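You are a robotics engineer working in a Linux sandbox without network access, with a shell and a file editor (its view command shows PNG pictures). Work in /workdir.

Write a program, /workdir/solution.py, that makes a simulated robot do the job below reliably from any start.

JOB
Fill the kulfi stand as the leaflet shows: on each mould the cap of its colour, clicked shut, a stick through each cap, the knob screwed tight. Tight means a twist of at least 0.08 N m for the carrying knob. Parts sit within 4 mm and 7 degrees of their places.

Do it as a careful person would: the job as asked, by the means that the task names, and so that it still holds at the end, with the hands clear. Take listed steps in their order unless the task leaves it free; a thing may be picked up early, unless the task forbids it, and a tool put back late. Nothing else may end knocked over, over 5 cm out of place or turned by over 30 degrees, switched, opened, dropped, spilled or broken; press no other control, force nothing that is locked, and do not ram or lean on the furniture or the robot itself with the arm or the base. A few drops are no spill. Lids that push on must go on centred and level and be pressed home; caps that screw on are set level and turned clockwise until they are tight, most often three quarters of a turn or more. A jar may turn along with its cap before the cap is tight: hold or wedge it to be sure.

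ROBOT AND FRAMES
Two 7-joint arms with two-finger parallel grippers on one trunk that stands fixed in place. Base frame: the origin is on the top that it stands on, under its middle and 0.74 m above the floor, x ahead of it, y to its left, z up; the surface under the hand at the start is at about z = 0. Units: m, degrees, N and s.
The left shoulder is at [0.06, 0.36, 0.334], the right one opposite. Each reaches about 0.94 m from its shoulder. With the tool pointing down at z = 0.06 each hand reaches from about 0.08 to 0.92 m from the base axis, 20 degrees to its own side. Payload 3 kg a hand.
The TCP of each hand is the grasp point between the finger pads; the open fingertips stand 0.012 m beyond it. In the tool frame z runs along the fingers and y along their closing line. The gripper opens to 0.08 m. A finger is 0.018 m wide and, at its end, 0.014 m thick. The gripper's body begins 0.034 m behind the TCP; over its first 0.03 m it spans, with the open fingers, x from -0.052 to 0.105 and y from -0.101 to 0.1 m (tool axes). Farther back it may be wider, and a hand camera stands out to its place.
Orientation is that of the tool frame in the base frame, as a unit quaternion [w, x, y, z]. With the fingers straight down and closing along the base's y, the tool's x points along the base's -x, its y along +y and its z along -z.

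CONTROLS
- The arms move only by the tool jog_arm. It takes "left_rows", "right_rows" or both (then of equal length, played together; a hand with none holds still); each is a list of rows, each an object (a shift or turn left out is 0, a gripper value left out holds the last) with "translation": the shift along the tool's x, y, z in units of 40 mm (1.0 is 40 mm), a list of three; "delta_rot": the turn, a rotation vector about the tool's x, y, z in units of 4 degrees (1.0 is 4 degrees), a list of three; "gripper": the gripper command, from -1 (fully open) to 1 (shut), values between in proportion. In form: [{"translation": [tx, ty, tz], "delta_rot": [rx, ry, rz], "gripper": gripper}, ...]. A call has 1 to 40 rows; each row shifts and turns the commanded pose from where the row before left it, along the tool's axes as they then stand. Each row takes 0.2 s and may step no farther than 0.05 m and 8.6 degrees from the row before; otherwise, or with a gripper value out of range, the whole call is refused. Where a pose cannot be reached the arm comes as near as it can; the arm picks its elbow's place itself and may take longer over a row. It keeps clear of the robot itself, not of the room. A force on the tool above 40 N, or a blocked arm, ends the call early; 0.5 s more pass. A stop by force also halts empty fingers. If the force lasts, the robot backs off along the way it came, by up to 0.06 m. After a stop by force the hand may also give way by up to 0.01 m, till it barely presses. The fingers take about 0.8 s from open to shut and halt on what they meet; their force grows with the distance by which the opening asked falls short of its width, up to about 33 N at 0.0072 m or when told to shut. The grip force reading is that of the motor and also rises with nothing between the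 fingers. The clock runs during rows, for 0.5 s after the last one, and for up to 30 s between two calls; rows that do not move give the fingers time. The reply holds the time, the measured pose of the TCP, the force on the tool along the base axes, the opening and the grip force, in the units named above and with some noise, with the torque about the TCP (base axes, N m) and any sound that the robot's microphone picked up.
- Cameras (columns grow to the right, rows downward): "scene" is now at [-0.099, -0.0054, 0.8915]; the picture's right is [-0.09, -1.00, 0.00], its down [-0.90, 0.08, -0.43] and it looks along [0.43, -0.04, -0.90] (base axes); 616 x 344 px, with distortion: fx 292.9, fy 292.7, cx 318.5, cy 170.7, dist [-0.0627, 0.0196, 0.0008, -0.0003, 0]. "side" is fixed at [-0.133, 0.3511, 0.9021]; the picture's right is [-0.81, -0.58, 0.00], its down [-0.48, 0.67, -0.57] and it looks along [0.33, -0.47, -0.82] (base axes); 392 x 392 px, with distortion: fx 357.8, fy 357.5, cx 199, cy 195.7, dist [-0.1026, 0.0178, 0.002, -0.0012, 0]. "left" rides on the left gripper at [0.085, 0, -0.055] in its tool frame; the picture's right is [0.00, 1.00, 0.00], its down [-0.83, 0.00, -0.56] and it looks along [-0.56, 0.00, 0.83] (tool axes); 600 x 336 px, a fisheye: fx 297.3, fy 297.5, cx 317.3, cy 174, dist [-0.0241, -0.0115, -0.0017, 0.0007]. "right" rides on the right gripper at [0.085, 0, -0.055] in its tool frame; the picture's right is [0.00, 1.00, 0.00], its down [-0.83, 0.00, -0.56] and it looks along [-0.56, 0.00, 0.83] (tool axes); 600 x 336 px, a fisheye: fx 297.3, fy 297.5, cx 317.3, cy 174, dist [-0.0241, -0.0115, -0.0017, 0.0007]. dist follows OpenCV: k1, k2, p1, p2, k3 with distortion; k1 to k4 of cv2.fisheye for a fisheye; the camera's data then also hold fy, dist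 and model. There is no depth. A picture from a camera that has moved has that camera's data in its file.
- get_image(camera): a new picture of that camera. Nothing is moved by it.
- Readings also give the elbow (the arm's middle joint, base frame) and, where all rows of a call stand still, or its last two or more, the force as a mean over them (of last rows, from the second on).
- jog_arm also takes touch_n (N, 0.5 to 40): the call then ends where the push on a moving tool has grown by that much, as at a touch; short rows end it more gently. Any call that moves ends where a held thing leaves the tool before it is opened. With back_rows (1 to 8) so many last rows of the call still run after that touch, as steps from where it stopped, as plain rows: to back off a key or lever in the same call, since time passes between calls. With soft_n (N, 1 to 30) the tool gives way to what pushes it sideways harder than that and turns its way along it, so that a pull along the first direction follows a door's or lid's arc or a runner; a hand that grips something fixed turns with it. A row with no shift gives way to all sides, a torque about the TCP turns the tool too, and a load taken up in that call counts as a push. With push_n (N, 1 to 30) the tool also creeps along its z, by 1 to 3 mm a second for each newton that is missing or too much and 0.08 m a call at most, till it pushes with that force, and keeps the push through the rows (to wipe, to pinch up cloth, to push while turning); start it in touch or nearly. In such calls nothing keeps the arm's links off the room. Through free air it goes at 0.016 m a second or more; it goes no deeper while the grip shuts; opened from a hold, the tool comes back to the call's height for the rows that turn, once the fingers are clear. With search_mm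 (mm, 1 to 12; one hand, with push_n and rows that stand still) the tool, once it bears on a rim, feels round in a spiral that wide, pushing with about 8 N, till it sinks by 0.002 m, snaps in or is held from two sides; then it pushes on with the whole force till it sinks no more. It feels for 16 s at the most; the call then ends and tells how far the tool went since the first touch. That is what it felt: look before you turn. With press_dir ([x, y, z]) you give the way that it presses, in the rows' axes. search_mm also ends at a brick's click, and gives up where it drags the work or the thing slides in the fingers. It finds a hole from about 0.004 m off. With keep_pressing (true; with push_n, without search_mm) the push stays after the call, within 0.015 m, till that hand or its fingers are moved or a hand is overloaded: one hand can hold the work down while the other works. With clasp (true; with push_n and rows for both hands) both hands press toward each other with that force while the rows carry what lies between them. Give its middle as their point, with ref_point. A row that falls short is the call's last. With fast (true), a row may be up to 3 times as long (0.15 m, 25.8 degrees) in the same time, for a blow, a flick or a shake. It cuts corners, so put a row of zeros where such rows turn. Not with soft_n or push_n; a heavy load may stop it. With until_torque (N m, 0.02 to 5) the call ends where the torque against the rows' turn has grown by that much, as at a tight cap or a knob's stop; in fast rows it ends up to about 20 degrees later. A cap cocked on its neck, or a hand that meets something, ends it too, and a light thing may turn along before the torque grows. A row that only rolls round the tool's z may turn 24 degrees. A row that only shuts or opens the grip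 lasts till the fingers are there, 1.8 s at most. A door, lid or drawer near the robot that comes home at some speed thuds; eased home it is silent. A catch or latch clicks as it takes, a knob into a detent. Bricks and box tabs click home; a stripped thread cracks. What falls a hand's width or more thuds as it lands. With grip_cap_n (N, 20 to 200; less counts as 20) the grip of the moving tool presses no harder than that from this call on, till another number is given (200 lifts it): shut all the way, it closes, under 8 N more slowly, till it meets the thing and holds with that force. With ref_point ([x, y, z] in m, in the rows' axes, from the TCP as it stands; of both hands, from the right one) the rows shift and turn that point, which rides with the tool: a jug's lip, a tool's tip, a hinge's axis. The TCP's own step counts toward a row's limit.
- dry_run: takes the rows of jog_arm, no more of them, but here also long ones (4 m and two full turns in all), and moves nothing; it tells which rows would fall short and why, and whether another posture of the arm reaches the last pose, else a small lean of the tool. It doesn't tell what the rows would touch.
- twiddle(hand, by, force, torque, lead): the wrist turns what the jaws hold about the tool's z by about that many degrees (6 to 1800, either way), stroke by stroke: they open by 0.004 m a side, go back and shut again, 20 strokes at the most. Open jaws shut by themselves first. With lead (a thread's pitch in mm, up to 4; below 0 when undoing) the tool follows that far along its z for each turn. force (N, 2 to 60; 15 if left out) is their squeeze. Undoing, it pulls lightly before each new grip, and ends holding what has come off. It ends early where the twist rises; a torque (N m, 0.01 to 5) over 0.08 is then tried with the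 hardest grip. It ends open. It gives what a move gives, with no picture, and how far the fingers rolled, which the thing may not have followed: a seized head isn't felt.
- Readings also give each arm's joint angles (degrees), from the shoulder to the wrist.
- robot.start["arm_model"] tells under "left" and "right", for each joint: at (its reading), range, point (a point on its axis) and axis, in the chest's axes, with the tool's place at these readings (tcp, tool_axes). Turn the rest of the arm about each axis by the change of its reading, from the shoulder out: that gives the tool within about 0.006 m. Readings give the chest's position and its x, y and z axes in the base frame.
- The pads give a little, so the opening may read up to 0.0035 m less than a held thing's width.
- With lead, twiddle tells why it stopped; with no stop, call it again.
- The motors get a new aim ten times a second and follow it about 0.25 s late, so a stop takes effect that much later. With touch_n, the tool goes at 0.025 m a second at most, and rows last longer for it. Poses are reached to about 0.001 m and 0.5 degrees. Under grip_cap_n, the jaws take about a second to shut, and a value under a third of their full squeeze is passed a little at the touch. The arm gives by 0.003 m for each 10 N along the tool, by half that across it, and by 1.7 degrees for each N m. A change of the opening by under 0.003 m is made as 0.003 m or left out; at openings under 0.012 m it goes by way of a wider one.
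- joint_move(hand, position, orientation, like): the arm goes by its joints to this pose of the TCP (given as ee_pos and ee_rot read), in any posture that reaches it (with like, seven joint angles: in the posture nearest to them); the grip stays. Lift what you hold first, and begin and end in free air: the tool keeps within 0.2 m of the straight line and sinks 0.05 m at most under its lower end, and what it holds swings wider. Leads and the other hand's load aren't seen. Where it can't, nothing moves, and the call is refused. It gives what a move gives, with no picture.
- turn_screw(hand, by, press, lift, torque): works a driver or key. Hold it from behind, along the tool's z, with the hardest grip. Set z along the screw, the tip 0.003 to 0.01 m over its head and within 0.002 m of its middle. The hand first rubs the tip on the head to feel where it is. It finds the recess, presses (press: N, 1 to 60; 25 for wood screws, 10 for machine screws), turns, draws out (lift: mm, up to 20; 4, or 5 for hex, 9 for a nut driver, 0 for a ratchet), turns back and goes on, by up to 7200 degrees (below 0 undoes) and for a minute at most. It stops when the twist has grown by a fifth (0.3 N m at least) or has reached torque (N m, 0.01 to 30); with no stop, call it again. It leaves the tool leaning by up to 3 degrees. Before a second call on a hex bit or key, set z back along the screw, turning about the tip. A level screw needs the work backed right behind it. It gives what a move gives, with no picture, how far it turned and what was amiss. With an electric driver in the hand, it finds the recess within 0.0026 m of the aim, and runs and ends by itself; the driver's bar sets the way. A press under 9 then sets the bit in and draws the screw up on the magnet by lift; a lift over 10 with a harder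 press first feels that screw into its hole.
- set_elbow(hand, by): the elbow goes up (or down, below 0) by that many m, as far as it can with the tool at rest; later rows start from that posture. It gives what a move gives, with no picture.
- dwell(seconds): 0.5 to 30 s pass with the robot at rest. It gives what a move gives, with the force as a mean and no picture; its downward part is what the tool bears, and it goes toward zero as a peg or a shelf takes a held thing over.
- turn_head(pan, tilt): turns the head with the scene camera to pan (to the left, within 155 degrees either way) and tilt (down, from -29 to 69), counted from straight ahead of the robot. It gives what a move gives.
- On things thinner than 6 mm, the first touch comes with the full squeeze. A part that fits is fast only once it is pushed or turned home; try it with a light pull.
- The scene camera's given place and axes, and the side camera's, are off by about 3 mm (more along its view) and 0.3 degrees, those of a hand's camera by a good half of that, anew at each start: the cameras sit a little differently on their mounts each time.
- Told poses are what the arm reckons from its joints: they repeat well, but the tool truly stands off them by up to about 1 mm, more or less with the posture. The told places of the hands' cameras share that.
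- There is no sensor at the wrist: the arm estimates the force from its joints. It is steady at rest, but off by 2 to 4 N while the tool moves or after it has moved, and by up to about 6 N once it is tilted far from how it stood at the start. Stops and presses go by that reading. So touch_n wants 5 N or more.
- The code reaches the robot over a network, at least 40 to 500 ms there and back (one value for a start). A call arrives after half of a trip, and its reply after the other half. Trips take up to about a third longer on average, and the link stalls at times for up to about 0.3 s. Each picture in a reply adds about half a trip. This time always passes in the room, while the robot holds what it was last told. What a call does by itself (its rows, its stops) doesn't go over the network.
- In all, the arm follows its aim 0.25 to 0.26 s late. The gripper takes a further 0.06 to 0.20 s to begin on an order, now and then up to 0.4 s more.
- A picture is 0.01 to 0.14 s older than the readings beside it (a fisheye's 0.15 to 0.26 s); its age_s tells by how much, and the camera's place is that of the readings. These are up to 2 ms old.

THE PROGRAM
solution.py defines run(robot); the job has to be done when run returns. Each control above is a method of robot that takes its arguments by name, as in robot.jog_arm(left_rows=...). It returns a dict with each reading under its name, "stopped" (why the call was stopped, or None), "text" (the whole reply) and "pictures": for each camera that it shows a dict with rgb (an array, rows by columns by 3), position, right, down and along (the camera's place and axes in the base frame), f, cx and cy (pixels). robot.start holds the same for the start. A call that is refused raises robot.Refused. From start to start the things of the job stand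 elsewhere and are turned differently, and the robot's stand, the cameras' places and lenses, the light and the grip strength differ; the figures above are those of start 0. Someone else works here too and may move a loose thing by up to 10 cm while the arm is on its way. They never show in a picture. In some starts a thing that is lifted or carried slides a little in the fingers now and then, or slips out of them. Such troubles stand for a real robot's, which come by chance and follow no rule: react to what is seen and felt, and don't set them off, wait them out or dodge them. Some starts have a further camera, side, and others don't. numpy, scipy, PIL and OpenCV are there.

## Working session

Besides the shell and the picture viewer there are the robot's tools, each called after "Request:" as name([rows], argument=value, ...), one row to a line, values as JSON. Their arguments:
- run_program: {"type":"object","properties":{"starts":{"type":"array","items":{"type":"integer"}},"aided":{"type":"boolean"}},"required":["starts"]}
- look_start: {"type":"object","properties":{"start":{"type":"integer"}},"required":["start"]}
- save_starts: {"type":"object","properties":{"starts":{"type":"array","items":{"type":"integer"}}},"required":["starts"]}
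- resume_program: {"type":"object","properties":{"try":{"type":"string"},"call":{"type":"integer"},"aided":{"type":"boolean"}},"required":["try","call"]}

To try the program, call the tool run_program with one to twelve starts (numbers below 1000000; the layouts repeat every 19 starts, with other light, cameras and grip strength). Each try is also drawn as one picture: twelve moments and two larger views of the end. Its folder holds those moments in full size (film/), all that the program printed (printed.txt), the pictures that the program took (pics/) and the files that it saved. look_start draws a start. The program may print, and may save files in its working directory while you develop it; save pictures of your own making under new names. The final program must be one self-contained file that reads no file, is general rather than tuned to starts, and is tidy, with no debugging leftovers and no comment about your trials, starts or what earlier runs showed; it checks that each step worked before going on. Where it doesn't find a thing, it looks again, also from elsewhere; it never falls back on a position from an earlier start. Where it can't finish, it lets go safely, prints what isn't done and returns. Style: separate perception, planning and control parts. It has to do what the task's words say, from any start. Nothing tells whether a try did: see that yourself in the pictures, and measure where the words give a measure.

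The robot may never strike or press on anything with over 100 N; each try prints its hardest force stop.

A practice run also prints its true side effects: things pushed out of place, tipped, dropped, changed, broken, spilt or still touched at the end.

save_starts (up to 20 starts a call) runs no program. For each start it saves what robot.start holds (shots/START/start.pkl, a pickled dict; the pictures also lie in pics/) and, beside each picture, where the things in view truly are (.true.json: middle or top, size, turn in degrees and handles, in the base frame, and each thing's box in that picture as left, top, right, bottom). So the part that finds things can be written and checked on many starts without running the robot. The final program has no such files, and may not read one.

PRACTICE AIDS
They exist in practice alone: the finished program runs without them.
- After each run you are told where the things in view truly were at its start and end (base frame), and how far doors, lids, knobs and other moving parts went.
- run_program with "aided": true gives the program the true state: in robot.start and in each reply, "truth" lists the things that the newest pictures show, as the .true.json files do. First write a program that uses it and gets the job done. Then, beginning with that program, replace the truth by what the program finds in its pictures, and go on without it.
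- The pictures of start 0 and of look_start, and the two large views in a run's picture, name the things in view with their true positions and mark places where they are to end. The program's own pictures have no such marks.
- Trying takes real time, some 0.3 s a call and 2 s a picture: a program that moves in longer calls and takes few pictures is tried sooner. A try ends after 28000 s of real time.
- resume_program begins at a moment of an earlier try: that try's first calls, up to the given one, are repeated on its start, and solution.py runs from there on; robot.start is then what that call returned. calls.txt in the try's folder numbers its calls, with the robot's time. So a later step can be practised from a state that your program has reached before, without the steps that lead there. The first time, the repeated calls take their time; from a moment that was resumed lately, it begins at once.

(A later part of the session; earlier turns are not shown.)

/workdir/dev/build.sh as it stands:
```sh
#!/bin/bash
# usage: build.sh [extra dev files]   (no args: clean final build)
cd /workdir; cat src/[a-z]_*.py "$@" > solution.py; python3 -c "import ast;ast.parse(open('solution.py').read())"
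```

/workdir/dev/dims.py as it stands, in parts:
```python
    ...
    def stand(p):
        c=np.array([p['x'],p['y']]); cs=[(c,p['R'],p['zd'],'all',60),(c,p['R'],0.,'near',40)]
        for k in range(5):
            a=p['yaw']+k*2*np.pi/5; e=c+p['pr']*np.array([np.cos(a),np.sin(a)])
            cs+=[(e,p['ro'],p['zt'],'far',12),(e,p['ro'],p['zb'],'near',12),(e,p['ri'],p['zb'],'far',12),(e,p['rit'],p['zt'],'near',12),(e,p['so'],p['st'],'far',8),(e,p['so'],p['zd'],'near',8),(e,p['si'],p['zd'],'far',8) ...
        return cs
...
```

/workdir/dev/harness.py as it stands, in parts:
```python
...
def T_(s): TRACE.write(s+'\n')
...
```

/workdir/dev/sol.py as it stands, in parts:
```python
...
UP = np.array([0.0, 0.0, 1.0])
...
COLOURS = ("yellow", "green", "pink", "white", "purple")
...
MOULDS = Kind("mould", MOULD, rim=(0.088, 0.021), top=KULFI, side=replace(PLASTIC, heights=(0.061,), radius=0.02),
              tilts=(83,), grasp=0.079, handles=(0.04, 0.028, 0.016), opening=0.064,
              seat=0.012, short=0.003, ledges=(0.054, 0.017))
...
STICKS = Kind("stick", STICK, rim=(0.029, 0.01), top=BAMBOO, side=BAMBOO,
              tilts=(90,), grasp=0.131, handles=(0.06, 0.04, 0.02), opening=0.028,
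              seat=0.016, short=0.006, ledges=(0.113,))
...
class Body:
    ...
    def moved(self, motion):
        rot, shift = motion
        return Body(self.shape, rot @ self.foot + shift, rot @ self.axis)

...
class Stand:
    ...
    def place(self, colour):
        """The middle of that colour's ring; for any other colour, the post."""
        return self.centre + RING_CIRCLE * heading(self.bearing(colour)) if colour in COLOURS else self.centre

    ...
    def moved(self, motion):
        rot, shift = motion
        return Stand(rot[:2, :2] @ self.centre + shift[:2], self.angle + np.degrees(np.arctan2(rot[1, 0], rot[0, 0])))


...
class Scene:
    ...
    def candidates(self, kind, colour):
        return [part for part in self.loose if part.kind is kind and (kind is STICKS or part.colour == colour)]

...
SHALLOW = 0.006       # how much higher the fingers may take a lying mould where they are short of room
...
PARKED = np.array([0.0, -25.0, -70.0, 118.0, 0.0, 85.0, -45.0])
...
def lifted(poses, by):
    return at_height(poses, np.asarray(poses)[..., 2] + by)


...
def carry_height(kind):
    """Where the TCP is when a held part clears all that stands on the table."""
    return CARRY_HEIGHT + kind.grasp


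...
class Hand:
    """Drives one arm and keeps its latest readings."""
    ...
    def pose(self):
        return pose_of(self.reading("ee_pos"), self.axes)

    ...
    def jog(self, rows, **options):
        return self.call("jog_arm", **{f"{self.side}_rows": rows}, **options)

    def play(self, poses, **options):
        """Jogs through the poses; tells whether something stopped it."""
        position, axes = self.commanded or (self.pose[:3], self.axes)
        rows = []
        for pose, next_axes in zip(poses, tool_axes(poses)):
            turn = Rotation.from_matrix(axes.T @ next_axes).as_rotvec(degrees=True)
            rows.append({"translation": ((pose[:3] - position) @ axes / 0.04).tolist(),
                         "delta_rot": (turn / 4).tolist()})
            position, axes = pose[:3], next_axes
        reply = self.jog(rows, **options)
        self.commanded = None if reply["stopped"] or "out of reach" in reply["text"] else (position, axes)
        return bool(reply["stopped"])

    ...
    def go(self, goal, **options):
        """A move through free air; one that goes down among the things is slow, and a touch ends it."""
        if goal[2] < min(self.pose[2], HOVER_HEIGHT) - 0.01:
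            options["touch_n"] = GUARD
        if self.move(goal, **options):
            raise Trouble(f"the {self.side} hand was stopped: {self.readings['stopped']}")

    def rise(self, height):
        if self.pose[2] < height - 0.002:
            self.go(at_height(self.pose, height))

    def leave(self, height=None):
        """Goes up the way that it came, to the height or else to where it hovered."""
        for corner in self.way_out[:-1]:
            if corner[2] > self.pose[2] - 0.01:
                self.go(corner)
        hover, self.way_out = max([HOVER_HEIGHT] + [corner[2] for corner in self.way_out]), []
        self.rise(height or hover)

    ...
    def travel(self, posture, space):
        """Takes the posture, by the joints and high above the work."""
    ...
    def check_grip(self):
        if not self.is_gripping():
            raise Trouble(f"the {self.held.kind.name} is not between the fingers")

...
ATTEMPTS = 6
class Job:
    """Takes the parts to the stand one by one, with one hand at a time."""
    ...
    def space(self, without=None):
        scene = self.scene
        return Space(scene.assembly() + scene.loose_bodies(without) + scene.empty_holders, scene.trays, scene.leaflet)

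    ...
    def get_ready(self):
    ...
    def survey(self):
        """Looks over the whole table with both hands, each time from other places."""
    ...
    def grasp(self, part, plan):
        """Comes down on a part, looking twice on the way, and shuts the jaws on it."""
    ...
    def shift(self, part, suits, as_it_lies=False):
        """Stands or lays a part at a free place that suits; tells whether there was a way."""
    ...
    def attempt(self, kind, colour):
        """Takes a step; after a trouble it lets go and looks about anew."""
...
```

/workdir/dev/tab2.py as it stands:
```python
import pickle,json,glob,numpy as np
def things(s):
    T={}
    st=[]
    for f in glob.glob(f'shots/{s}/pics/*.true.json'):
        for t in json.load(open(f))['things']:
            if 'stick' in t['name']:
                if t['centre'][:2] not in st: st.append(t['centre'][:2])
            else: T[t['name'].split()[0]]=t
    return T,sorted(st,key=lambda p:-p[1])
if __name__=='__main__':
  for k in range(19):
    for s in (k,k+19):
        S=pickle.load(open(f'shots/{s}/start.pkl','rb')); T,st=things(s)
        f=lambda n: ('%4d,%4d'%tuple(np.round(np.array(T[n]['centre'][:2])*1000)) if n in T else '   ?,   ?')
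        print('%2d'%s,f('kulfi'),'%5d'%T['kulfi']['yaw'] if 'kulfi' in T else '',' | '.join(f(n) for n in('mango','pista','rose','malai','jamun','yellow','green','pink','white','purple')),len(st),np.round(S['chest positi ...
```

```bash
cd /workdir; cat src/c_scene.py
```

```text
# ======================================================================================
# Perception: finding the stand and the parts, and keeping track of them
# ======================================================================================

CELL = 0.002
LEAST_SCORE = 0.27
LEAST_SUPPORT = 0.19
SURE_SUPPORT = 0.26
LEAST_LIKENESS = 0.3
LEAST_AT_HOME, SURELY_AT_HOME = 0.22, 0.29  # of the evidence for a part that was set on, and for one that was not
LEAST_STANDING = 0.24  # of the support for a part that stands at a new place
LEAST_IN_RING = 0.36  # of the support for a mould that has dropped into its ring
LEAST_FALLEN = 0.145  # of a fallen part's votes times its support
# Where a held part is looked for: how far down the fingers (m), give or take so much (m), and how many pixels wide.
SLIDES = ((0.0, 0.001, 8), (0.0, 0.004, 30), (0.009, 0.003, 20), (0.017, 0.003, 20))
LEVELS = np.arange(0.006, 0.04, 0.008)  # the heights at which the edges of a fallen part are looked for
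DIRECTIONS = heading(np.arange(0, 180, 12))
WORK_MIDDLE = np.array([0.38, 0.0])
GRID = np.stack(np.meshgrid(np.arange(0.04, 0.62, CELL), np.arange(-0.72, 0.72, CELL), indexing="ij"), -1)


def upright(shape, place, height=0.0):
    return Body(shape, np.array([place[0], place[1], height]), UP)


def grid_in(view, height):
    """Where the grid's cells show in the view at this height, and how much the view counts for each."""
    points = np.concatenate([GRID, np.full(GRID.shape[:2] + (1,), height)], -1)
    pixels = view.project(points)
    steepness = unit(view.eye - points)[..., 2]
    return pixels, ((view.sample(view.free.astype(np.float32), pixels) > 0.99) * steepness ** 4).astype(np.float32)


def edges_on_grid(view, height, directions):
    """For each direction, how clearly the view shows a level edge across it in each cell; and the cells' weights."""
    pixels, weight = grid_in(view, height)
    flat = view.sample(cv2.GaussianBlur(view.rgb, (0, 0), 0.8), pixels)
    gx, gy = (cv2.Scharr(flat, cv2.CV_32F, dy, 1 - dy) / 32 for dy in (0, 1))
    xx, xy, yy = (gx * gx).sum(2), (gx * gy).sum(2), (gy * gy).sum(2)
    edges = []
    for cos, sin in directions.astype(np.float32):
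        across = np.maximum(xx * cos * cos + 2 * xy * cos * sin + yy * sin * sin, 0)
        edge = np.maximum(np.sqrt(across) - 1.5 * np.sqrt(np.maximum(xx + yy - across, 0)), 0) ** 2
        edges.append(np.float32(edge / (edge + (1.5 * view.faint) ** 2)))
    return np.array(edges), weight


def rim_votes(views, height, radius):
    """For each cell of the grid, how well the views bear out a level circle round it (0 to 1)."""
    votes, weights = np.zeros((2, *GRID.shape[:2]), np.float32)
    for view in views:
        edges, weight = edges_on_grid(view, height, DIRECTIONS)
        own = np.zeros((*GRID.shape[:2], 2), np.float32)
        for edge, (cos, sin) in zip(edges, DIRECTIONS):
            for step in (radius / CELL, -radius / CELL):
                shift = np.array([[1, 0, step * sin], [0, 1, step * cos]])
                own += cv2.warpAffine(np.dstack([weight * edge, weight]), shift, edge.shape[::-1]) / 30
        votes += cv2.dilate(own[..., 0], np.ones((3, 3)))
        weights += own[..., 1]
    return votes / (weights + 0.2)


def mean_on_grid(views, images, heights):
    """For each cell of the grid, the mean of the views' images at these heights over it."""
    total, weights = np.zeros((2, *GRID.shape[:2]), np.float32)
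    for view, image in zip(views, images):
        for height in heights:
            pixels, weight = grid_in(view, height)
            total += weight * view.sample(image, pixels)
            weights += weight
    return total / (weights + 0.2 * len(heights))


def rod_image(view):
    """How clearly each pixel lies on something thin and yellowish (0 to 1)."""
    yellow = cv2.GaussianBlur(view.rgb @ np.float32([1, 1, -2]), (0, 0), 1.0)
    ridge = cv2.morphologyEx(yellow, cv2.MORPH_TOPHAT, cv2.getStructuringElement(cv2.MORPH_ELLIPSE, (17, 17)))
    return ridge ** 2 / (ridge ** 2 + 20 ** 2)


def likeness(patch, colour, tints):
    """How like the tints are to the patch in that colour (0 to 1)."""
    depth = np.linalg.norm(patch.tints[colour])
    miss = np.linalg.norm(tints[..., :2] - patch.tints[colour], axis=-1) / (0.09 + 0.27 * depth)
    off = np.maximum(patch.lightness[0] - 0.7 * depth - tints[..., 2], tints[..., 2] - patch.lightness[1])
    return np.exp(-0.5 * (miss ** 2 + (off.clip(0) / 0.2) ** 2))


def cell_at(place):
    return tuple(np.round((place - GRID[0, 0]) / CELL).astype(int))


def peaks(votes, least, apart, count):
    """The best places on the grid, with their votes."""
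    votes, found = cv2.GaussianBlur(votes, (0, 0), 0.8), []
    while len(found) < count and votes.max() > least:
        place = GRID[np.unravel_index(votes.argmax(), votes.shape)]
        found.append((place, float(votes.max())))
        votes = votes * (np.linalg.norm(GRID - place, axis=2) > apart)
    return found


@dataclass
class Stand:
    """The kulfi stand: its centre on the table, and the direction from there to the yellow mould's ring."""
    centre: np.ndarray
    angle: float

    def bearing(self, colour):
        return self.angle + 72 * COLOURS.index(colour)

    def place(self, colour):
        """The middle of that colour's ring; for any other colour, the post."""
        return self.centre + RING_CIRCLE * heading(self.bearing(colour)) if colour in COLOURS else self.centre

    def bodies(self):
        return ([upright(DISC, self.centre), upright(POST, self.centre)]
                + [upright(shape, self.place(colour)) for colour in COLOURS for shape in (RING, CUP)])

    def moved(self, motion):
        rot, shift = motion
        return Stand(rot[:2, :2] @ self.centre + shift[:2], self.angle + np.degrees(np.arctan2(rot[1, 0], rot[0, 0])))


@dataclass
class Tray:
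    centre: np.ndarray
    angle: float

    def beyond_rim(self, points):
        """How far outside the rim the points are, seen from above; below zero inside it."""
        local = (points[..., :2] - self.centre) @ heading(self.angle + np.array([0, 90])).T
        return (np.abs(local) - TRAY_SIZE / 2).max(-1)


def floor_at(points, trays):
    """The height of the tray or table under the points."""
    return TRAY_FLOOR * np.any([tray.beyond_rim(points) < 0 for tray in trays], 0)


@dataclass(eq=False)
class Part:
    """A part that is still to be fitted, where it was last seen."""
    kind: Kind
    colour: str
    body: Body
    ring: np.ndarray = None  # for a mould that has dropped into its ring, the middle of that

    @property
    def fallen(self):
        return self.ring is None and self.body.tilt > FALLEN

    @property
    def standing(self):
        return bool(not self.fallen and self.body.foot[2] < TRAY_FLOOR + 0.001)

    @property
    def patch(self):
        return self.kind.side if self.fallen else self.kind.top

    def bodies(self):
        return [self.body] + [Body(HOLDER, self.body.foot, UP)] * (self.kind is STICKS and self.standing)

    def patch_points(self, eye):
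        """Where its colour shows: all round on one that is upright, on the near side of one that has fallen."""
        rings = np.array([self.body.ring(height, self.patch.radius) for height in self.patch.heights])
        nearest = np.argsort(np.linalg.norm(rings[0] - eye, axis=1))
        return rings[:, nearest[:5] if self.fallen else nearest].reshape(-1, 3)

    def likeness(self, views, others):
        """How like its own colour the views show it (0 to 1); the steeper a view, the more it counts."""
        total, weights = 0.0, 0.0
        for view in views:
            points = self.patch_points(view.eye)
            seen = points[view.shows(points, others)]
            if len(seen):
                tints = np.median(view.tints(view.project(seen)[None])[0], 0)
                weight = unit(view.eye - seen[0])[2] ** 4 * (len(seen) / len(points)) ** 4
                total += weight * np.log(likeness(self.patch, self.colour, tints) + 0.05)
                weights += weight
        return np.exp(total / weights) if weights > (len(views) > 1) * 0.1 else 0.0


def find_stand(views):
    """The stand, with the ring nearest to the robot taken for the front one; None if the views don't show it."""
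    discs = peaks(rim_votes(views, DISC.height, DISC.radius) * (GRID[..., 0] > 0.15), 0.45, 0.1, 1)
    if not discs:
        return None
    centre, angles = discs[0][0], np.arange(144.0, 216.0)
    cells = np.round((centre + RING_CIRCLE * heading(angles[:, None] + 72 * np.arange(5)) - GRID[0, 0]) / CELL)
    rims = [(RING.height, RING.radius)] + [(kind.seat + kind.rim[0], kind.rim[1]) for kind in (MOULDS, CAPS)]
    votes = cv2.GaussianBlur(np.max([rim_votes(views, *rim) for rim in rims], 0), (0, 0), 1.5)
    return Stand(centre, angles[cv2.remap(votes, *np.float32(cells.T[::-1]), cv2.INTER_LINEAR).sum(0).argmax()])


def find_trays(views, stand):
    """The trays on either side of the stand, or those of them that the views show."""
    seen = [edges_on_grid(view, TRAY_RIM, np.eye(2)) for view in views]
    edges = sum(edge * weight for edge, weight in seen) / (sum(weight for _, weight in seen) + 0.1)
    edges, angles = [cv2.blur(edge, (3, 3)) for edge in edges], np.arange(-24.0, 24.1, 1.5)
    middle, votes = int(TRAY_SIZE.max() / CELL * 0.75), []
    for angle in angles:
        axes, vote = heading(angle + np.array([0, 90])), 0
        for i, edge in enumerate(edges):
            sides = (np.array([-0.5, 0.5])[:, None, None] * TRAY_SIZE[i] * axes[i]
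                     + np.linspace(-0.45, 0.45, 100)[:, None] * TRAY_SIZE[1 - i] * axes[1 - i])
            kernel = np.zeros((2 * middle + 1, 2 * middle + 1), np.float32)
            np.add.at(kernel, tuple(np.round(sides.reshape(-1, 2) / CELL).astype(int).T + middle), 1 / 400)
            vote = vote + cv2.filter2D(edge, -1, kernel, borderType=cv2.BORDER_CONSTANT)
        votes.append(vote)
    best, aside = np.argmax(votes, 0), np.abs(GRID[..., 1] - stand.centre[1]) > 0.17
    return [Tray(place, angles[best[cell_at(place)]])
            for place, _ in peaks(np.max(votes, 0) * aside, 0.35, TRAY_SIZE.min(), 2)]


def find_leaflet(views):
    """The middle of the line on which the leaflet's white stands on the table; None if the views don't show it."""
    white, weights = np.zeros((2, *GRID.shape[:2]), np.float32)
    for view in views:
        pixels, weight = grid_in(view, 0.0)
        lightness = view.tints(pixels)[..., 2]
        if weight.any():
            white += weight * np.clip((lightness - np.percentile(lightness[weight > 0], 70)) / 0.3, 0, 1)
            weights += weight
    strip = cv2.blur(white / (weights + 0.01), (round(LEAFLET_WIDTH / CELL), 5))
    found = peaks((np.roll(strip, -3, 0) - np.roll(strip, 3, 0)) * (GRID[..., 0] > 0.44), 0.3, 0.1, 1)
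    return found[0][0] if found else None


def clear_of(bodies, radius):
    """The cells of the grid on which something of this radius has room beside the bodies."""
    room = np.ones(GRID.shape[:2], bool)
    for x, y, width, _ in (column for body in bodies for column in body.columns()):
        room &= np.hypot(GRID[..., 0] - x, GRID[..., 1] - y) > width + radius
    return room


def find_parts(views, kind, colours, known):
    """The upright parts of a kind and of these colours that the views show, beside the known bodies."""
    if not colours:
        return []
    votes = rim_votes(views, TRAY_FLOOR - 0.001 + kind.rim[0], kind.rim[1])
    if kind is STICKS:
        votes = np.sqrt(votes * mean_on_grid(views, [rod_image(view) for view in views], np.linspace(0.05, 0.135, 6)))
    found = peaks(votes * (GRID[..., 0] < 0.53) * clear_of(known, kind.rim[1] - 0.005), 0.3, 1.5 * kind.rim[1], 20)
    parts = [[Part(kind, colour, upright(kind.shape, place, TRAY_FLOOR)) for colour in colours] for place, _ in found]
    scores = np.reshape([vote * part.likeness(views, known) for row, (_, vote) in zip(parts, found) for part in row],
                        (len(found), len(colours)))
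    return [parts[i][j] for i, j in zip(*linear_sum_assignment(-scores)) if scores[i, j] > LEAST_SCORE]


def resting(shape, tilt, bearing):
    """A body that rests on a tray with its middle over the origin, tilted towards the bearing."""
    cos, sin = heading(tilt)
    axis = np.r_[sin * heading(bearing), cos]
    lift = max(radius * sin - height * cos for height, radius in shape.outline)
    return Body(shape, np.r_[-axis[:2] * shape.height / 2, TRAY_FLOOR + lift], axis)


def edges_by_level(views):
    """For each of the levels and directions, how clearly the views show an edge at or next to each cell."""
    def widened(edges, weight):
        return np.array([cv2.dilate(edge, np.ones((3, 3))) for edge in edges]) * weight, weight

    sums = [[sum(part) for part in zip(*(widened(*edges_on_grid(view, height, DIRECTIONS)) for view in views))]
            for height in LEVELS]
    return [edges / (weights + 0.1) for edges, weights in sums]


def gathered(maps, offsets):
    """For each cell, the mean of the maps, each read at its offset from that cell."""
    return sum(np.roll(each, -np.round(offset[:2] / CELL).astype(int), (0, 1))
               for each, offset in zip(maps, offsets)) / len(offsets)


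def outline_votes(edges, body):
    """For each cell, how well the edges bear out the body, as seen from above, shifted from the origin to there."""
    points, tangents = body.contour(UP, 0.006)
    hidden = body.contains(points[:, None] + np.arange(0, 0.05, 0.002)[:, None] * UP).any(1)
    seen = ~hidden & (np.abs(tangents[:, 2]) < 0.9)
    levels = np.abs(points[seen, 2:] - LEVELS).argmin(1)
    directions = np.abs(tangents[seen, :2] @ DIRECTIONS.T).argmin(1)
    return gathered([edges[i][j] for i, j in zip(levels, directions)], points[seen])


def refit(views, part, bodies, others, reach):
    """The part where these bodies of it best fit the views, and their support; it is kept standing, or in its ring."""
    side = unit(np.cross(UP, part.body.axis) + [1e-6, 0, 0])
    rise = 0.15 * part.body.shape.radius if part.fallen else 0.003
    pivot, spread = part.body.middle, [0.003, 0.003, 0, 0, 0, 0] if part.standing else [0.003, 0.003, rise, 6, 6, 6]
    if part.ring is not None:
        pivot, spread = part.ring, [0.001, 0.001, 0.0015, 5, 5, 0]
    motion, support = fit_bodies(views, bodies, spread, reach, others, pivot, np.c_[np.cross(side, UP), side, UP])
    return replace(part, body=part.body.moved(motion)), support


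def settle(views, part, others):
    """The part where it best fits the views that look down on it, and how well they bear it out."""
    middle = part.body.middle
    weights = np.array([view.shows(middle[None], others)[0] * unit(view.eye - middle)[2] for view in views])
    views = [views[i] for i in np.argsort(-weights)[:3] if weights[i] > min(0.7, 0.9 * weights.max())]
    part, support = refit(views, part, [part.body], others, 11)
    return part, support * min(2 * part.likeness(views, others), 1)


def find_fallen(views, edges, kind, colour, known, back, least):
    """A part where it has fallen, short of the table's back, and how well the views bear it out; or None and 0."""
    if kind is STICKS:
        images = [rod_image(view) for view in views]
    else:
        images = [np.float32(likeness(kind.side, colour, view.tints(view.pixels))) for view in views]
    paint = mean_on_grid(views, images, [0.007 + kind.shape.radius * 0.7])
    room = clear_of(known, 0.002 if kind is STICKS else -0.005) * (GRID[..., 0] > 0.13) * (GRID[..., 0] < back)
    guesses = []
    for tilt in kind.tilts:
        for bearing in np.arange(0, 360, 0.6 / kind.shape.height if tilt < 180 else 360):
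            body = resting(kind.shape, tilt, bearing)
            points = body.at(np.linspace(0, 0.14, 24)[:, None]) if kind is STICKS else body.ring(*kind.side.heights, 0.006)
            votes = outline_votes(edges, body) * np.sqrt(gathered([paint] * len(points), points)) * room
            guesses += [(vote, body.moved((np.eye(3), np.r_[place, 0]))) for place, vote in peaks(votes, 0.0, 0.05, 2)]
    fits = [(*settle(views, Part(kind, colour, body), known), vote)
            for vote, body in sorted(guesses, key=lambda guess: -guess[0])[:4 if kind is STICKS else 16]]
    part, support, vote = max(fits, key=lambda fit: fit[1] * fit[2], default=(None, 0, 0))
    return (part, support) if support * vote > least * (2 if kind is STICKS else 1) else (None, 0.0)


def find_in_ring(views, colour, place, known):
    """A mould that has dropped into the ring at the place, where it may lean; and how well the views bear it out."""
    ring = np.r_[place, RING_LEVEL]
    axes = [UP] + [unit(np.r_[0.27 * heading(bearing), 1.0]) for bearing in range(0, 360, 45)]
    guesses = [Part(MOULDS, colour, Body(MOULD, ring - 0.035 * axis, axis), ring) for axis in axes]
    return max((settle(views, guess, known) for guess in guesses), key=lambda fit: fit[1])


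class Scene:
    """Where the stand and the loose parts were last seen, and what is on the stand."""

    def __init__(self):
        self.leaflet = None
        self.stand = None
        self.trays = []
        self.loose = []
        self.empty_holders = []
        self.fitted = []         # the steps whose parts are on the stand
        self.misses = Counter()  # how often each part was searched for in vain

    def standing(self, shape, place):
        """A body of the shape that stands at the place, on a tray or on the table."""
        return upright(shape, place, floor_at(place, self.trays))

    def home(self, kind, colour):
        return upright(kind.shape, self.stand.place(colour), kind.seat)

    def receiver(self, kind, colour):
        """The body that is to take a part, where that can be seen on its own."""
        if kind is KNOBS:
            return upright(POST, self.stand.centre)
        return self.home(BELOW[kind], colour) if kind in BELOW else None

    def assembly(self):
        return self.stand.bodies() + [self.home(*step) for step in self.fitted] if self.stand else []

    def loose_bodies(self, without=None):
        return [body for part in self.loose if part is not without for body in part.bodies()]

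    def candidates(self, kind, colour):
        return [part for part in self.loose if part.kind is kind and (kind is STICKS or part.colour == colour)]

    def missing(self, kind):
        """The colours of the parts of a kind that are neither on the stand nor known to be loose."""
        colours = [step[1] for step in STEPS if step[0] is kind and step not in self.fitted]
        if kind is STICKS:
            return (len(colours) - len(self.candidates(kind, None))) * list(BAMBOO.tints)
        return [colour for colour in colours if not self.candidates(kind, colour)]

    def lacks(self, kind, colour):
        """Whether a part that this step might need is missing or has fallen."""
        return (bool({colour, *BAMBOO.tints} & set(self.missing(kind)))
                or any(part.fallen for part in self.candidates(kind, colour)))

    def free_places(self, kind, without=None):
        """A few places at which a part of the kind can be stood: in the empty holders, or else well apart on the trays."""
        others = self.assembly() + self.loose_bodies(without)
        if kind is STICKS:
            return [holder.foot for holder in self.empty_holders
                    if all(np.linalg.norm((body.foot - holder.foot)[:2]) > 0.015 for body in others)]
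        spots = GRID[::5, ::5]
        room = np.min([np.linalg.norm(spots - body.middle[:2], axis=2) - body.shape.radius
                       for body in others + self.empty_holders], 0, initial=0.11)
        on_tray = np.any([tray.beyond_rim(spots) < -0.045 for tray in self.trays], 0)
        votes = (room > 0.055) * on_tray * (1 + 5 * room - np.linalg.norm((spots - WORK_MIDDLE) * [2, 1], axis=2))
        return [np.r_[place, TRAY_FLOOR] for place, _ in peaks(np.kron(votes, np.ones((5, 5))), 0.1, 0.09, 6)]

    def forget(self, part):
        self.loose = [other for other in self.loose if other is not part]

    def take_up(self, part):
        self.forget(part)
        self.empty_holders += part.bodies()[1:]

    def take_survey(self, views):
        """Finds the stand and all loose parts anew; a part that does not stand where it stood gets a closer search."""
        def stood_there(part):
            return any(old.kind is part.kind and not old.fallen
                       and np.linalg.norm((old.body.foot - part.body.foot)[:2]) < 0.006 for old in before)

        if self.leaflet is None:
            self.leaflet = find_leaflet(views)
        stand, before = find_stand(views), self.loose if self.stand else None
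        if stand and self.stand:
            stand.angle += 72 * round((self.stand.angle - stand.angle) / 72)
        self.stand, self.loose = stand or self.stand, []
        if self.stand is None:
            return
        self.trays = max(find_trays(views, self.stand), self.trays, key=len)
        for kind in (CAPS, MOULDS, STICKS, KNOBS):
            found = find_parts(views, kind, self.missing(kind), self.assembly() + self.loose_bodies() + self.empty_holders)
            self.loose += [replace(part, body=self.standing(kind.shape, part.body.foot))
                           for part in found if before is None or stood_there(part)]
        edges = edges_by_level(views) if any(self.missing(kind) for kind in KINDS) else None
        for kind in (CAPS, MOULDS, STICKS, KNOBS):
            for colour in self.missing(kind):
                self.search(views, edges, kind, colour)

    def search(self, views, edges, kind, colour):
        """Adds a missing part to the loose ones if the views show it; after each miss a fainter sign of it will do."""
        known, back = self.assembly() + self.loose_bodies(), 0.56 if self.leaflet is None else self.leaflet[0] - 0.005
        least = LEAST_FALLEN * 0.85 ** min(self.misses[kind, colour], 3)
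        finds = [find_fallen(views, edges, kind, colour, known, back, least)]
        for part in find_parts(views, kind, 3 * [colour], known):
            part.body = self.standing(kind.shape, part.body.foot)
            support = settle(views, part, known)[1]
            if support > LEAST_STANDING:
                finds.append((part, support + 0.05))
        if kind is MOULDS:
            part, support = find_in_ring(views, colour, self.stand.place(colour), known)
            if support > LEAST_IN_RING:
                finds.append((part, support))
        part, _ = max(finds, key=lambda find: find[1])
        if part:
            self.loose.append(part)
        else:
            self.misses[kind, colour] += 1

    def track_part(self, views, part):
        """Sharpens a part's place, by the last view alone where it stands; tells whether it is still there."""
        others = self.assembly() + self.loose_bodies(without=part)
        reach = 10 if part.standing or len(views) > 1 else 20
        found, support = refit(views[-1:] if part.standing else views, part, part.bodies(), others, reach)
        coloured = part.patch.glossy and support > 0.35 or found.likeness(views[-1:], others) >= LEAST_LIKENESS
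        if support < (SURE_SUPPORT if part.kind is STICKS else LEAST_SUPPORT) or not coloured:
            self.forget(part)
            return False
        part.body = found.body
        return True

    def track_stand(self, view, held=()):
        """Sharpens the stand's place; tells whether it is still there."""
        motion, support = fit_bodies([view], self.assembly(), [0.003, 0.003, 0, 0, 0, 3.0], 10,
                                     [*held, *self.loose_bodies()])
        if support >= LEAST_SUPPORT:
            self.stand = self.stand.moved(motion)
        return support >= LEAST_SUPPORT

    def locate(self, view, body, held=()):
        """Where a body of the assembly truly is, and the fit's support."""
        others = [other for other in self.assembly()
                  if other.shape is not body.shape or np.linalg.norm(other.foot - body.foot) > 0.01]
        motion, support = fit_bodies([view], [body], [0.001, 0.001, 0, 0, 0, 0], 6, [*held, *others])
        return body.moved(motion), support

    def evidence_at_home(self, view, kind, colour, short):
        """How well edges and colour bear out that the part is in its home, or at most that far short of it."""
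        body, support = max((self.locate(view, self.home(kind, colour).moved((np.eye(3), lift * UP)))
                             for lift in np.arange(0.0, short + 0.001, 0.002)), key=lambda fit: fit[1])
        part = Part(kind, "bamboo" if kind is STICKS else colour, body)
        return support if kind.top.glossy else support * np.sqrt(part.likeness([view], self.assembly()))


def stick_tip(view, body):
    """A ray to the lower end of a held stick, where its hue ends or its shade takes a step; None if it shows no end."""
    level = body.at((view.eye - body.foot) @ body.axis)
    line = level + STICK.radius * unit(view.eye - level) - body.axis / np.linspace(1 / 0.096, 1 / 0.6, 560)[:, None]
    colours = np.log(view.sample(view.rgb, view.project(line)[None])[0] + 8)
    change = colours - np.median(colours[:200], 0)
    shade = change.mean(1, keepdims=True)
    steps = shade[:, 0] - np.cumsum(np.gradient(cv2.GaussianBlur(shade, (0, 0), 4)[:, 0]).clip(-0.004, 0.004))
    unlike = np.hypot(np.linalg.norm(change - shade, axis=1) / 0.13, (steps - np.median(steps[:200])) / 0.22)
    end = np.cumsum(1 - np.minimum(unlike, 2)).argmax()
    return unit(line[end] - view.eye) if 110 < end < len(line) - 20 else None


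def top_support(view, body):
    """How well the view bears out the rim of a held stick's upper end."""
    around = np.r_[-50:51:10, 130:231:10]
    rim = body.at(STICK.height - STICK_BEVEL) + STICK.radius * heading(around) @ view.tool[:, :2].T
    tangents = heading(around + 90) @ view.tool[:, :2].T
    return fit_motion([view], lambda _, motion: (rim + motion[1], tangents), view.tcp, view.tool,
                      np.array([0, 0.0002, 0.001, 0, 0, 0]), 8)[1]


def track_held_stick(view, body):
    """As track_held, for a stick. Its sides give its lean across the picture.

    A lower end that shows a little off means that it leans the other way. One that shows far off means that it
    has slid, unless its upper end is plainly where it was.
    """
    tcp, tool = view.tcp, view.tool
    motion, support = fit_bodies([view], [replace(body, shape=STICK_SIDES)], [0, 0.0004, 0, 0.5, 0, 0], 8, [], tcp, tool)
    body = body.moved(motion)
    ray = stick_tip(view, body)
    if support < LEAST_SUPPORT or ray is None:
        return None
    eye, pivot = view.eye - STICK_BEVEL * tool[:, 0], body.at((tcp - body.foot) @ body.axis)
    nearest = eye + ray * ((pivot - eye) @ ray)
    foot = nearest + ray * np.sqrt(max(((pivot - body.foot) ** 2).sum() - ((nearest - pivot) ** 2).sum(), 0))
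    slide = np.linalg.lstsq(np.c_[body.axis, ray], body.foot - eye, rcond=None)[0][0]
    leaning, slid = Body(STICK, foot, unit(pivot - foot)), replace(body, foot=body.at(-slide))
    if 0.003 < abs(slide) < 0.025 and top_support(view, slid) > top_support(view, leaning) - 0.1:
        return slid
    return leaning


def track_held(view, body):
    """Where a part now sits between the fingers, having been where body says; None if it can't be made out."""
    if body.shape is STICK:
        return track_held_stick(view, body)
    across, fits = view.tool[:, 1], []
    frame = np.c_[np.cross(body.axis, across), across, -body.axis]
    skew = 0.2 + 4 * abs(body.axis @ view.tool[:, 0])  # the jaws may not square up a part that they take aslant
    for drop, slide, reach in SLIDES:
        lower = replace(body, foot=body.at(-drop))
        motion, support = fit_bodies([view], [lower], [slide, 0.0004, slide, skew, 1200 * slide, 0], reach,
                                     pivot=view.tcp, frame=frame)
        fits.append((support - 0.04 * bool(fits) - 7 * drop, support, lower.moved(motion)))
    _, support, body = max(fits, key=lambda fit: fit[0])
    return body if support >= LEAST_SUPPORT else None
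```

```bash
cd /workdir; cat dev/sum.py; cat dev/seg.sh; cat dev/t3.py; cat dev/t88.py
```

```text
import sys,glob,re,os,pickle,numpy as np
for d in sorted([d for a in sys.argv[1:] for d in glob.glob(f'/workdir/runs/{a}*')],key=lambda d:(d.split('/')[-1][:3],int(d.split('start')[-1]))):
    if not os.path.exists(d+'/trace.txt'): continue
    tag='';ev=[];t=0;conf={};srch=[];L=open(d+'/trace.txt').read().split('\n')
    for i,l in enumerate(L):
        m=re.match(r'(\d+) t([\d.]+)',l)
        if m: t=float(m[2]); n=m[1]
        if l.startswith('== '): tag=l[3:]
        if l.startswith('!! '): ev.append(f'{tag}@{n}: '+l[3:90])
        if 'SLID' in l: ev.append(f'{tag}@{n}: '+re.sub(' +',' ',l.strip()[5:].split('foot')[0]))
        if 'thud' in l: ev.append(f'{tag}@{n}: thud')
        if 'rch_mm' in l: srch.append(tag)
        if 'fit locate' in l and any('check_home<take' in x for x in L[i-8:i] if 'picture' in x) and not any('line_up' in x for x in L[i-5:i]): conf.setdefault(tag.split('-')[1],[]).append(float(l.split('support ')[1][:4]))
    print(d.split('/')[-1],f't{t:.0f}',L[-2][:30] if L[-2].startswith('real') else 'RUNNING '+tag,'conf',{k:min(v) for k,v in conf.items()},'search',' '.join(x[0:2]+'-'+x.split('-')[1] for x in srch))
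    for e in ev: print('     ',e)
    if os.path.exists(d+'/printed.txt'):
        for l in open(d+'/printed.txt'):
            if l.startswith(('Not done','Stopped','Trace')) or 'Error' in l: print('   >>',l.strip()[:150])
#!/bin/bash
# usage: seg.sh run firstcall lastcall [width]
awk -v a=$2 -v b=$3 '$1 ~ /^[0-9]+$/ {n=$1} n>=a && n<=b' /workdir/runs/$1/trace.txt | grep -v "picture.*survey\|fit track_held" | sed 's/stopped in row [0-9]* ([a-z]* hand): the force on the tool changed.*/TOUCH/; s/jog t_rows=/j/; s/  */ /g; s/stops so far[^]]*//' | cut -c1-${4:-200}
from vt import *
from tab2 import things
names=dict(mango=0,pista=1,rose=2,malai=3,jamun=4)
ROOM=pickle.load(open('/workdir/dev/room.pkl','rb'))
def truth_scene(s):
    T,st=things(s); sc=Scene(); sc.stand=Stand(np.array(T['kulfi']['centre'][:2]),(T['kulfi']['yaw']-90-144)%72+144.)
    for n,k in names.items(): sc.loose.append(Part(MOULDS,COLOURS[k],upright(MOULD,T[n]['centre'],T[n]['foot_top_z'][0])))
    for n in COLOURS: sc.loose.append(Part(CAPS,n,upright(CAP,T[n]['centre'],0.004)))
    y,p=np.array(T['yellow']['centre']),np.array(T['pink']['centre']); sc.loose.append(Part(KNOBS,'black',upright(KNOB,y+0.1035*unit(y-p),0.004)))
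    for x in st: sc.loose.append(Part(STICKS,'bamboo',upright(STICK,x,0.004)))
    if s in ROOM: sc.trays=[Tray(*t) for t in ROOM[s][0]]; sc.leaflet=ROOM[s][1]
    else:
        a=T['yellow']['yaw']+90; c=y[:2]+0.015*heading(a)-0.018*heading(a+90)
        sc.trays=[Tray(c,a),Tray(np.array([0.372,c[1]+0.597]),0.)]; sc.leaflet=np.array([0.552,c[1]+0.295])
    return sc
def arms_of(s):
    S=pickle.load(open(f'shots/{s}/start.pkl','rb'))
    arms={h:Arm(S['arm_model'][h],np.array(S['chest position'])) for h in HANDS}
    for h,o in(('left','right'),('right','left')): arms[h]=arms[h].among(arms[o].capsules(PARKED))
    return arms
def space_of(sc,part=None): return Space(sc.assembly()+sc.loose_bodies(part),sc.trays,sc.leaflet)
if __name__=='__main__':
  for s in map(int,sys.argv[1:]):
    sc=truth_scene(s); arms=arms_of(s)
    use='right'; out=[]; t=time.time()
    for kind,c in STEPS:
        part=sc.candidates(kind,c)[0]; sp=space_of(sc,part)
        pl=plan_pick(arms,sp,part,aim_at_home(kind,c,sc),lambda h,p:0.8*(h!=use))
        if pl is None: out.append('NONE')
        else:
            use=pl.hand; ok=plan_travel(arms[use],PARKED,pl.posture,sp) is not None
            out.append('%s%s:%.1f%s'%(use[0],'%+d'%pl.pose[4] if pl.pose[4] else '',pl.cost,'s'*int(pl.sidestep.any())+('' if ok else '!T')))
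        sc.loose.remove(part); sc.fitted.append((kind,c))
    print(s,' '.join(out[:5]),'|',' '.join(out[5:10]),'|',out[10],'|',' '.join(out[11:]),'%.0fs'%(time.time()-t),flush=True)
# full planning for fallen moulds: usage t88.py seed count
from t86 import *
class Fake(Job):
    def __init__(self,sc,arms,step):
        self.scene,self.arms,self.step,self.tried=sc,arms,step,[]; self.hand=type('H',(),dict(side='right'))(); self.log=[]
    def take(self,part,aim):
        pl=self.plan_for(part,aim,to_offer=part.fallen)
        if pl: self.log.append(f'take{"" if part.fallen else "-upright"}'); self.done=True
        return bool(pl)
    def carry(self,aims): pass
    def pick(self,part,plan): self.part,self.plan=part,plan; self.scene.take_up(part)
    def set_down(self,aims):
        aim,part,pl=aims[0],self.part,self.plan; grip=in_tool(part.body,pl.pose); sp=self.space()
        ends,costs=aim.poses(part.kind,grip,sp); arm=self.arms[pl.hand]
        goals,c=plan_carries(arm.without_margin(),pl.posture[None],arm.at_ease(at_height(pl.pose,TRAVEL_HEIGHT))[None],ends,costs,sp); g=goals[0]
        self.scene.loose.append(replace(part,body=grip.moved((tool_axes(g),g[:3])) if aim.tilt else upright(part.kind.shape,aim.foot,aim.foot[2])))
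        self.log.append(f"{'lay' if aim.tilt else 'stand'}:{part.colour[0]}{part.kind.name[0]}/h{pl.height*1000:.0f}s{pl.shallow*1000:.0f}p{pl.pose[4]:.0f}")
if __name__=='__main__':
    seed,n=map(int,sys.argv[1:3]); rng=np.random.default_rng(seed); kind=KIND[sys.argv[3]] if len(sys.argv)>3 else MOULDS
    for i in range(n):
        s=rng.integers(19); sc,part,step=sample(s,rng,kind); j=Fake(sc,arms_of(s),step); t=time.time()
        info=f'{i} L{s} {step[1]} {part.body.middle[:2].round(3)} st{(part.body.middle[:2]-sc.stand.centre).round(3)} lf{sc.leaflet[0]-part.body.middle[0]:.3f} b{part.body.bearing:.0f} t{part.body.tilt:.0f}'
        try: j.fetch(*step); r='OK'
        except Trouble as e: r='FAIL '+str(e)
        print(info,r,*j.log,f'{time.time()-t:.0f}s',flush=True)
```

```bash
cd /workdir; cat > dev/e17.py <<'EOF'

# hook: drops moulds on lift/carry, forces ways of recovery, takes sticks too high
import os
START=int(os.getcwd().split('start')[-1]); RNG=np.random.default_rng(START)
DROPPED=set(); FORCED=set(); FORCE=[None]
WHICH=set(RNG.permutation(COLOURS)[:NDROP]); SLIDE={c:RNG.uniform(0.003,0.016) for c in RNG.permutation(COLOURS)[:NSLIDE]}
_pick=Job.pick
def pick(job,part,plan):
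    if part.kind is MOULDS and part.standing and part.colour in WHICH-DROPPED and job.step==(MOULDS,part.colour):
        DROPPED.add(part.colour); job.grasp(part,plan); h=job.hand; u=RNG.uniform(0.02,0.26); p=h.pose
        if u<0.18: h.leave(p[2]+u)
        else:
            h.leave(carry_height(MOULDS)); p=h.pose; p[:2]+=(u-0.18)/0.08*0.5*(job.scene.stand.place(part.colour)-p[:2])
            with suppress(Trouble): h.go(p)
        T_(f'DROP {part.colour} from {h.pose.round(3)}')
        h.jog([{'gripper':-0.6,'translation':[RNG.normal(0,0.1),RNG.normal(0,0.1),-0.1],'delta_rot':[RNG.normal(0,.8),RNG.normal(0,.8),0]}]*3); h.commanded=None; h.way_out=[]
        h.rise(0.27); h.check_grip()
    _pick(job,part,plan)
Job.pick=pick
_gf=grasps_for
def grasps_for(part,to_offer):
    g=_gf(part,to_offer)
    return [x for x in g if x[:2]==FORCE[0]] if FORCE[0] and part.kind is MOULDS and part.fallen and not to_offer else g
_take=Job.take
def take(job,part,aim):
    if FORCING and part.kind is MOULDS and part.fallen and part.colour not in FORCED:
        FORCED.add(part.colour)
        lay,hold=[(1,(0.079,0.0)),(1,(0.079,SHALLOW)),(1,(0.04,SHALLOW)),(1,(0.016,SHALLOW)),(0,(0.079,SHALLOW)),(0,(0.04,SHALLOW))][RNG.integers(6)]
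        FORCE[0]=hold
        try:
            T_(f'!! FORCE lay={lay} hold={hold}')
            ok=job.shift(part,lambda place:np.linalg.norm((place-part.body.middle)[:2])>0.05,as_it_lies=bool(lay))
            T_(f'!! FORCE result {ok}')
        finally: FORCE[0]=None
        if ok: part=job.scene.candidates(MOULDS,part.colour)[0]
    return _take(job,part,aim)
Job.take=take
_seize=Hand.seize
def seize(h,part,height):
    j=JOB[0]
    if part.kind is STICKS and part.standing and j.step[1] in SLIDE:
        d=SLIDE.pop(j.step[1]); h.go(lifted(h.pose,d)); T_(f'!! HIGHER by {d*1000:.1f}')
        return _seize(h,replace(part,body=part.body.moved((np.eye(3),d*UP))),height)
    return _seize(h,part,height)
Hand.seize=seize
if ONLY_MOULDS:
    def do(job):
        job.get_ready(); job.survey()
        for colour in ATTEMPTS*list(COLOURS):
            if (MOULDS,colour) in job.faults: job.attempt(MOULDS,colour)
        job.faults={k:v for k,v in job.faults.items() if k[0] is MOULDS}
        job.hand.travel(PARKED,job.space())
    Job.do=do
EOF
echo "NDROP=2; NSLIDE=3; FORCING=True; ONLY_MOULDS=False" > dev/cfg17.py
dev/build.sh dev/harness.py dev/cfg17.py dev/e17.py; cd dev; export OMP_NUM_THREADS=1 OPENBLAS_NUM_THREADS=1; head -20 vt.py; cat ../src/[a-z]_*.py > sol.py; cd ..; timeout 500 python3 dev/t3.py 0 3 7 12
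```

```text
import sys,pickle,glob,json,time
import numpy as np
np.set_printoptions(precision=4,suppress=True,linewidth=200)
src=''.join(open(f).read() for f in sorted(glob.glob('/workdir/src/[a-z]_*.py')))
open('/workdir/dev/sol.py','w').write(src)
sys.path.insert(0,'/workdir/dev')
from sol import *
import sol
def tile(ims,out='/workdir/dev/a.png',cols=4):
    H=max(i.shape[0] for i in ims); W=max(i.shape[1] for i in ims)
    ims=[np.pad(i,((0,H-i.shape[0]),(0,W-i.shape[1]),(0,0))) for i in ims]
    while len(ims)%cols: ims.append(ims[0]*0)
    cv2.imwrite(out,np.vstack([np.hstack(ims[j:j+cols]) for j in range(0,len(ims),cols)])[...,::-1])
def draw(v,pts,size=450,label='',full=False,pad=8,gamma=0.75):
    if not isinstance(pts,list): pts=[pts]
    uv=[v.project(p) for p in pts if len(p)]; H,W=v.rgb.shape[:2]
    if full or not uv: lo,hi=np.array([0,0]),np.array([W,H])
    else:
        a=np.vstack(uv); lo=np.clip(a.min(0)-pad,0,[W-8,H-8]).astype(int); hi=np.clip(a.max(0)+pad,lo+8,[W,H]).astype(int)
    z=size/max(hi-lo); im=(255*(v.rgb[lo[1]:hi[1],lo[0]:hi[0]]/255)**gamma).astype(np.uint8); im=cv2.resize(im,None,fx=z,fy=z,interpolation=cv2.INTER_CUBIC)
0 r:0.5 r:0.9 r:0.2 r:0.0 r-14:3.4 | l:2.5 l-14:4.7 l:1.1 l:3.5 NONE | r+14:4.0 | r:1.0 r:1.3 r:0.6 r:0.5 r:0.9 38s
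3 r:0.2 r:0.2 r:0.1 r:0.1 r:0.6 | l:1.6 l:1.9 l:1.2 l:1.4 l-20:4.1 | l-26:3.6 | l:0.2 r:1.1 r:0.3 r:0.5 r:0.6 31s
7 r:0.9 l:1.8 l-14:2.9 l:0.2 r-26:4.6 | r:2.5 l:3.2 l:1.2 l:1.0 l:2.2 | l:0.6 | l:1.1 l:0.8 l:0.1 l:0.2 l:0.9 51s
12 r:0.3 l:3.4 r:0.9 r:0.0 r-26:5.4 | l:1.7 l:2.2 l:1.3 l:0.9 l:3.4 | l:0.5 | l:0.4 l:0.7 l:0.2 l:0.2 r:2.1 51s
```

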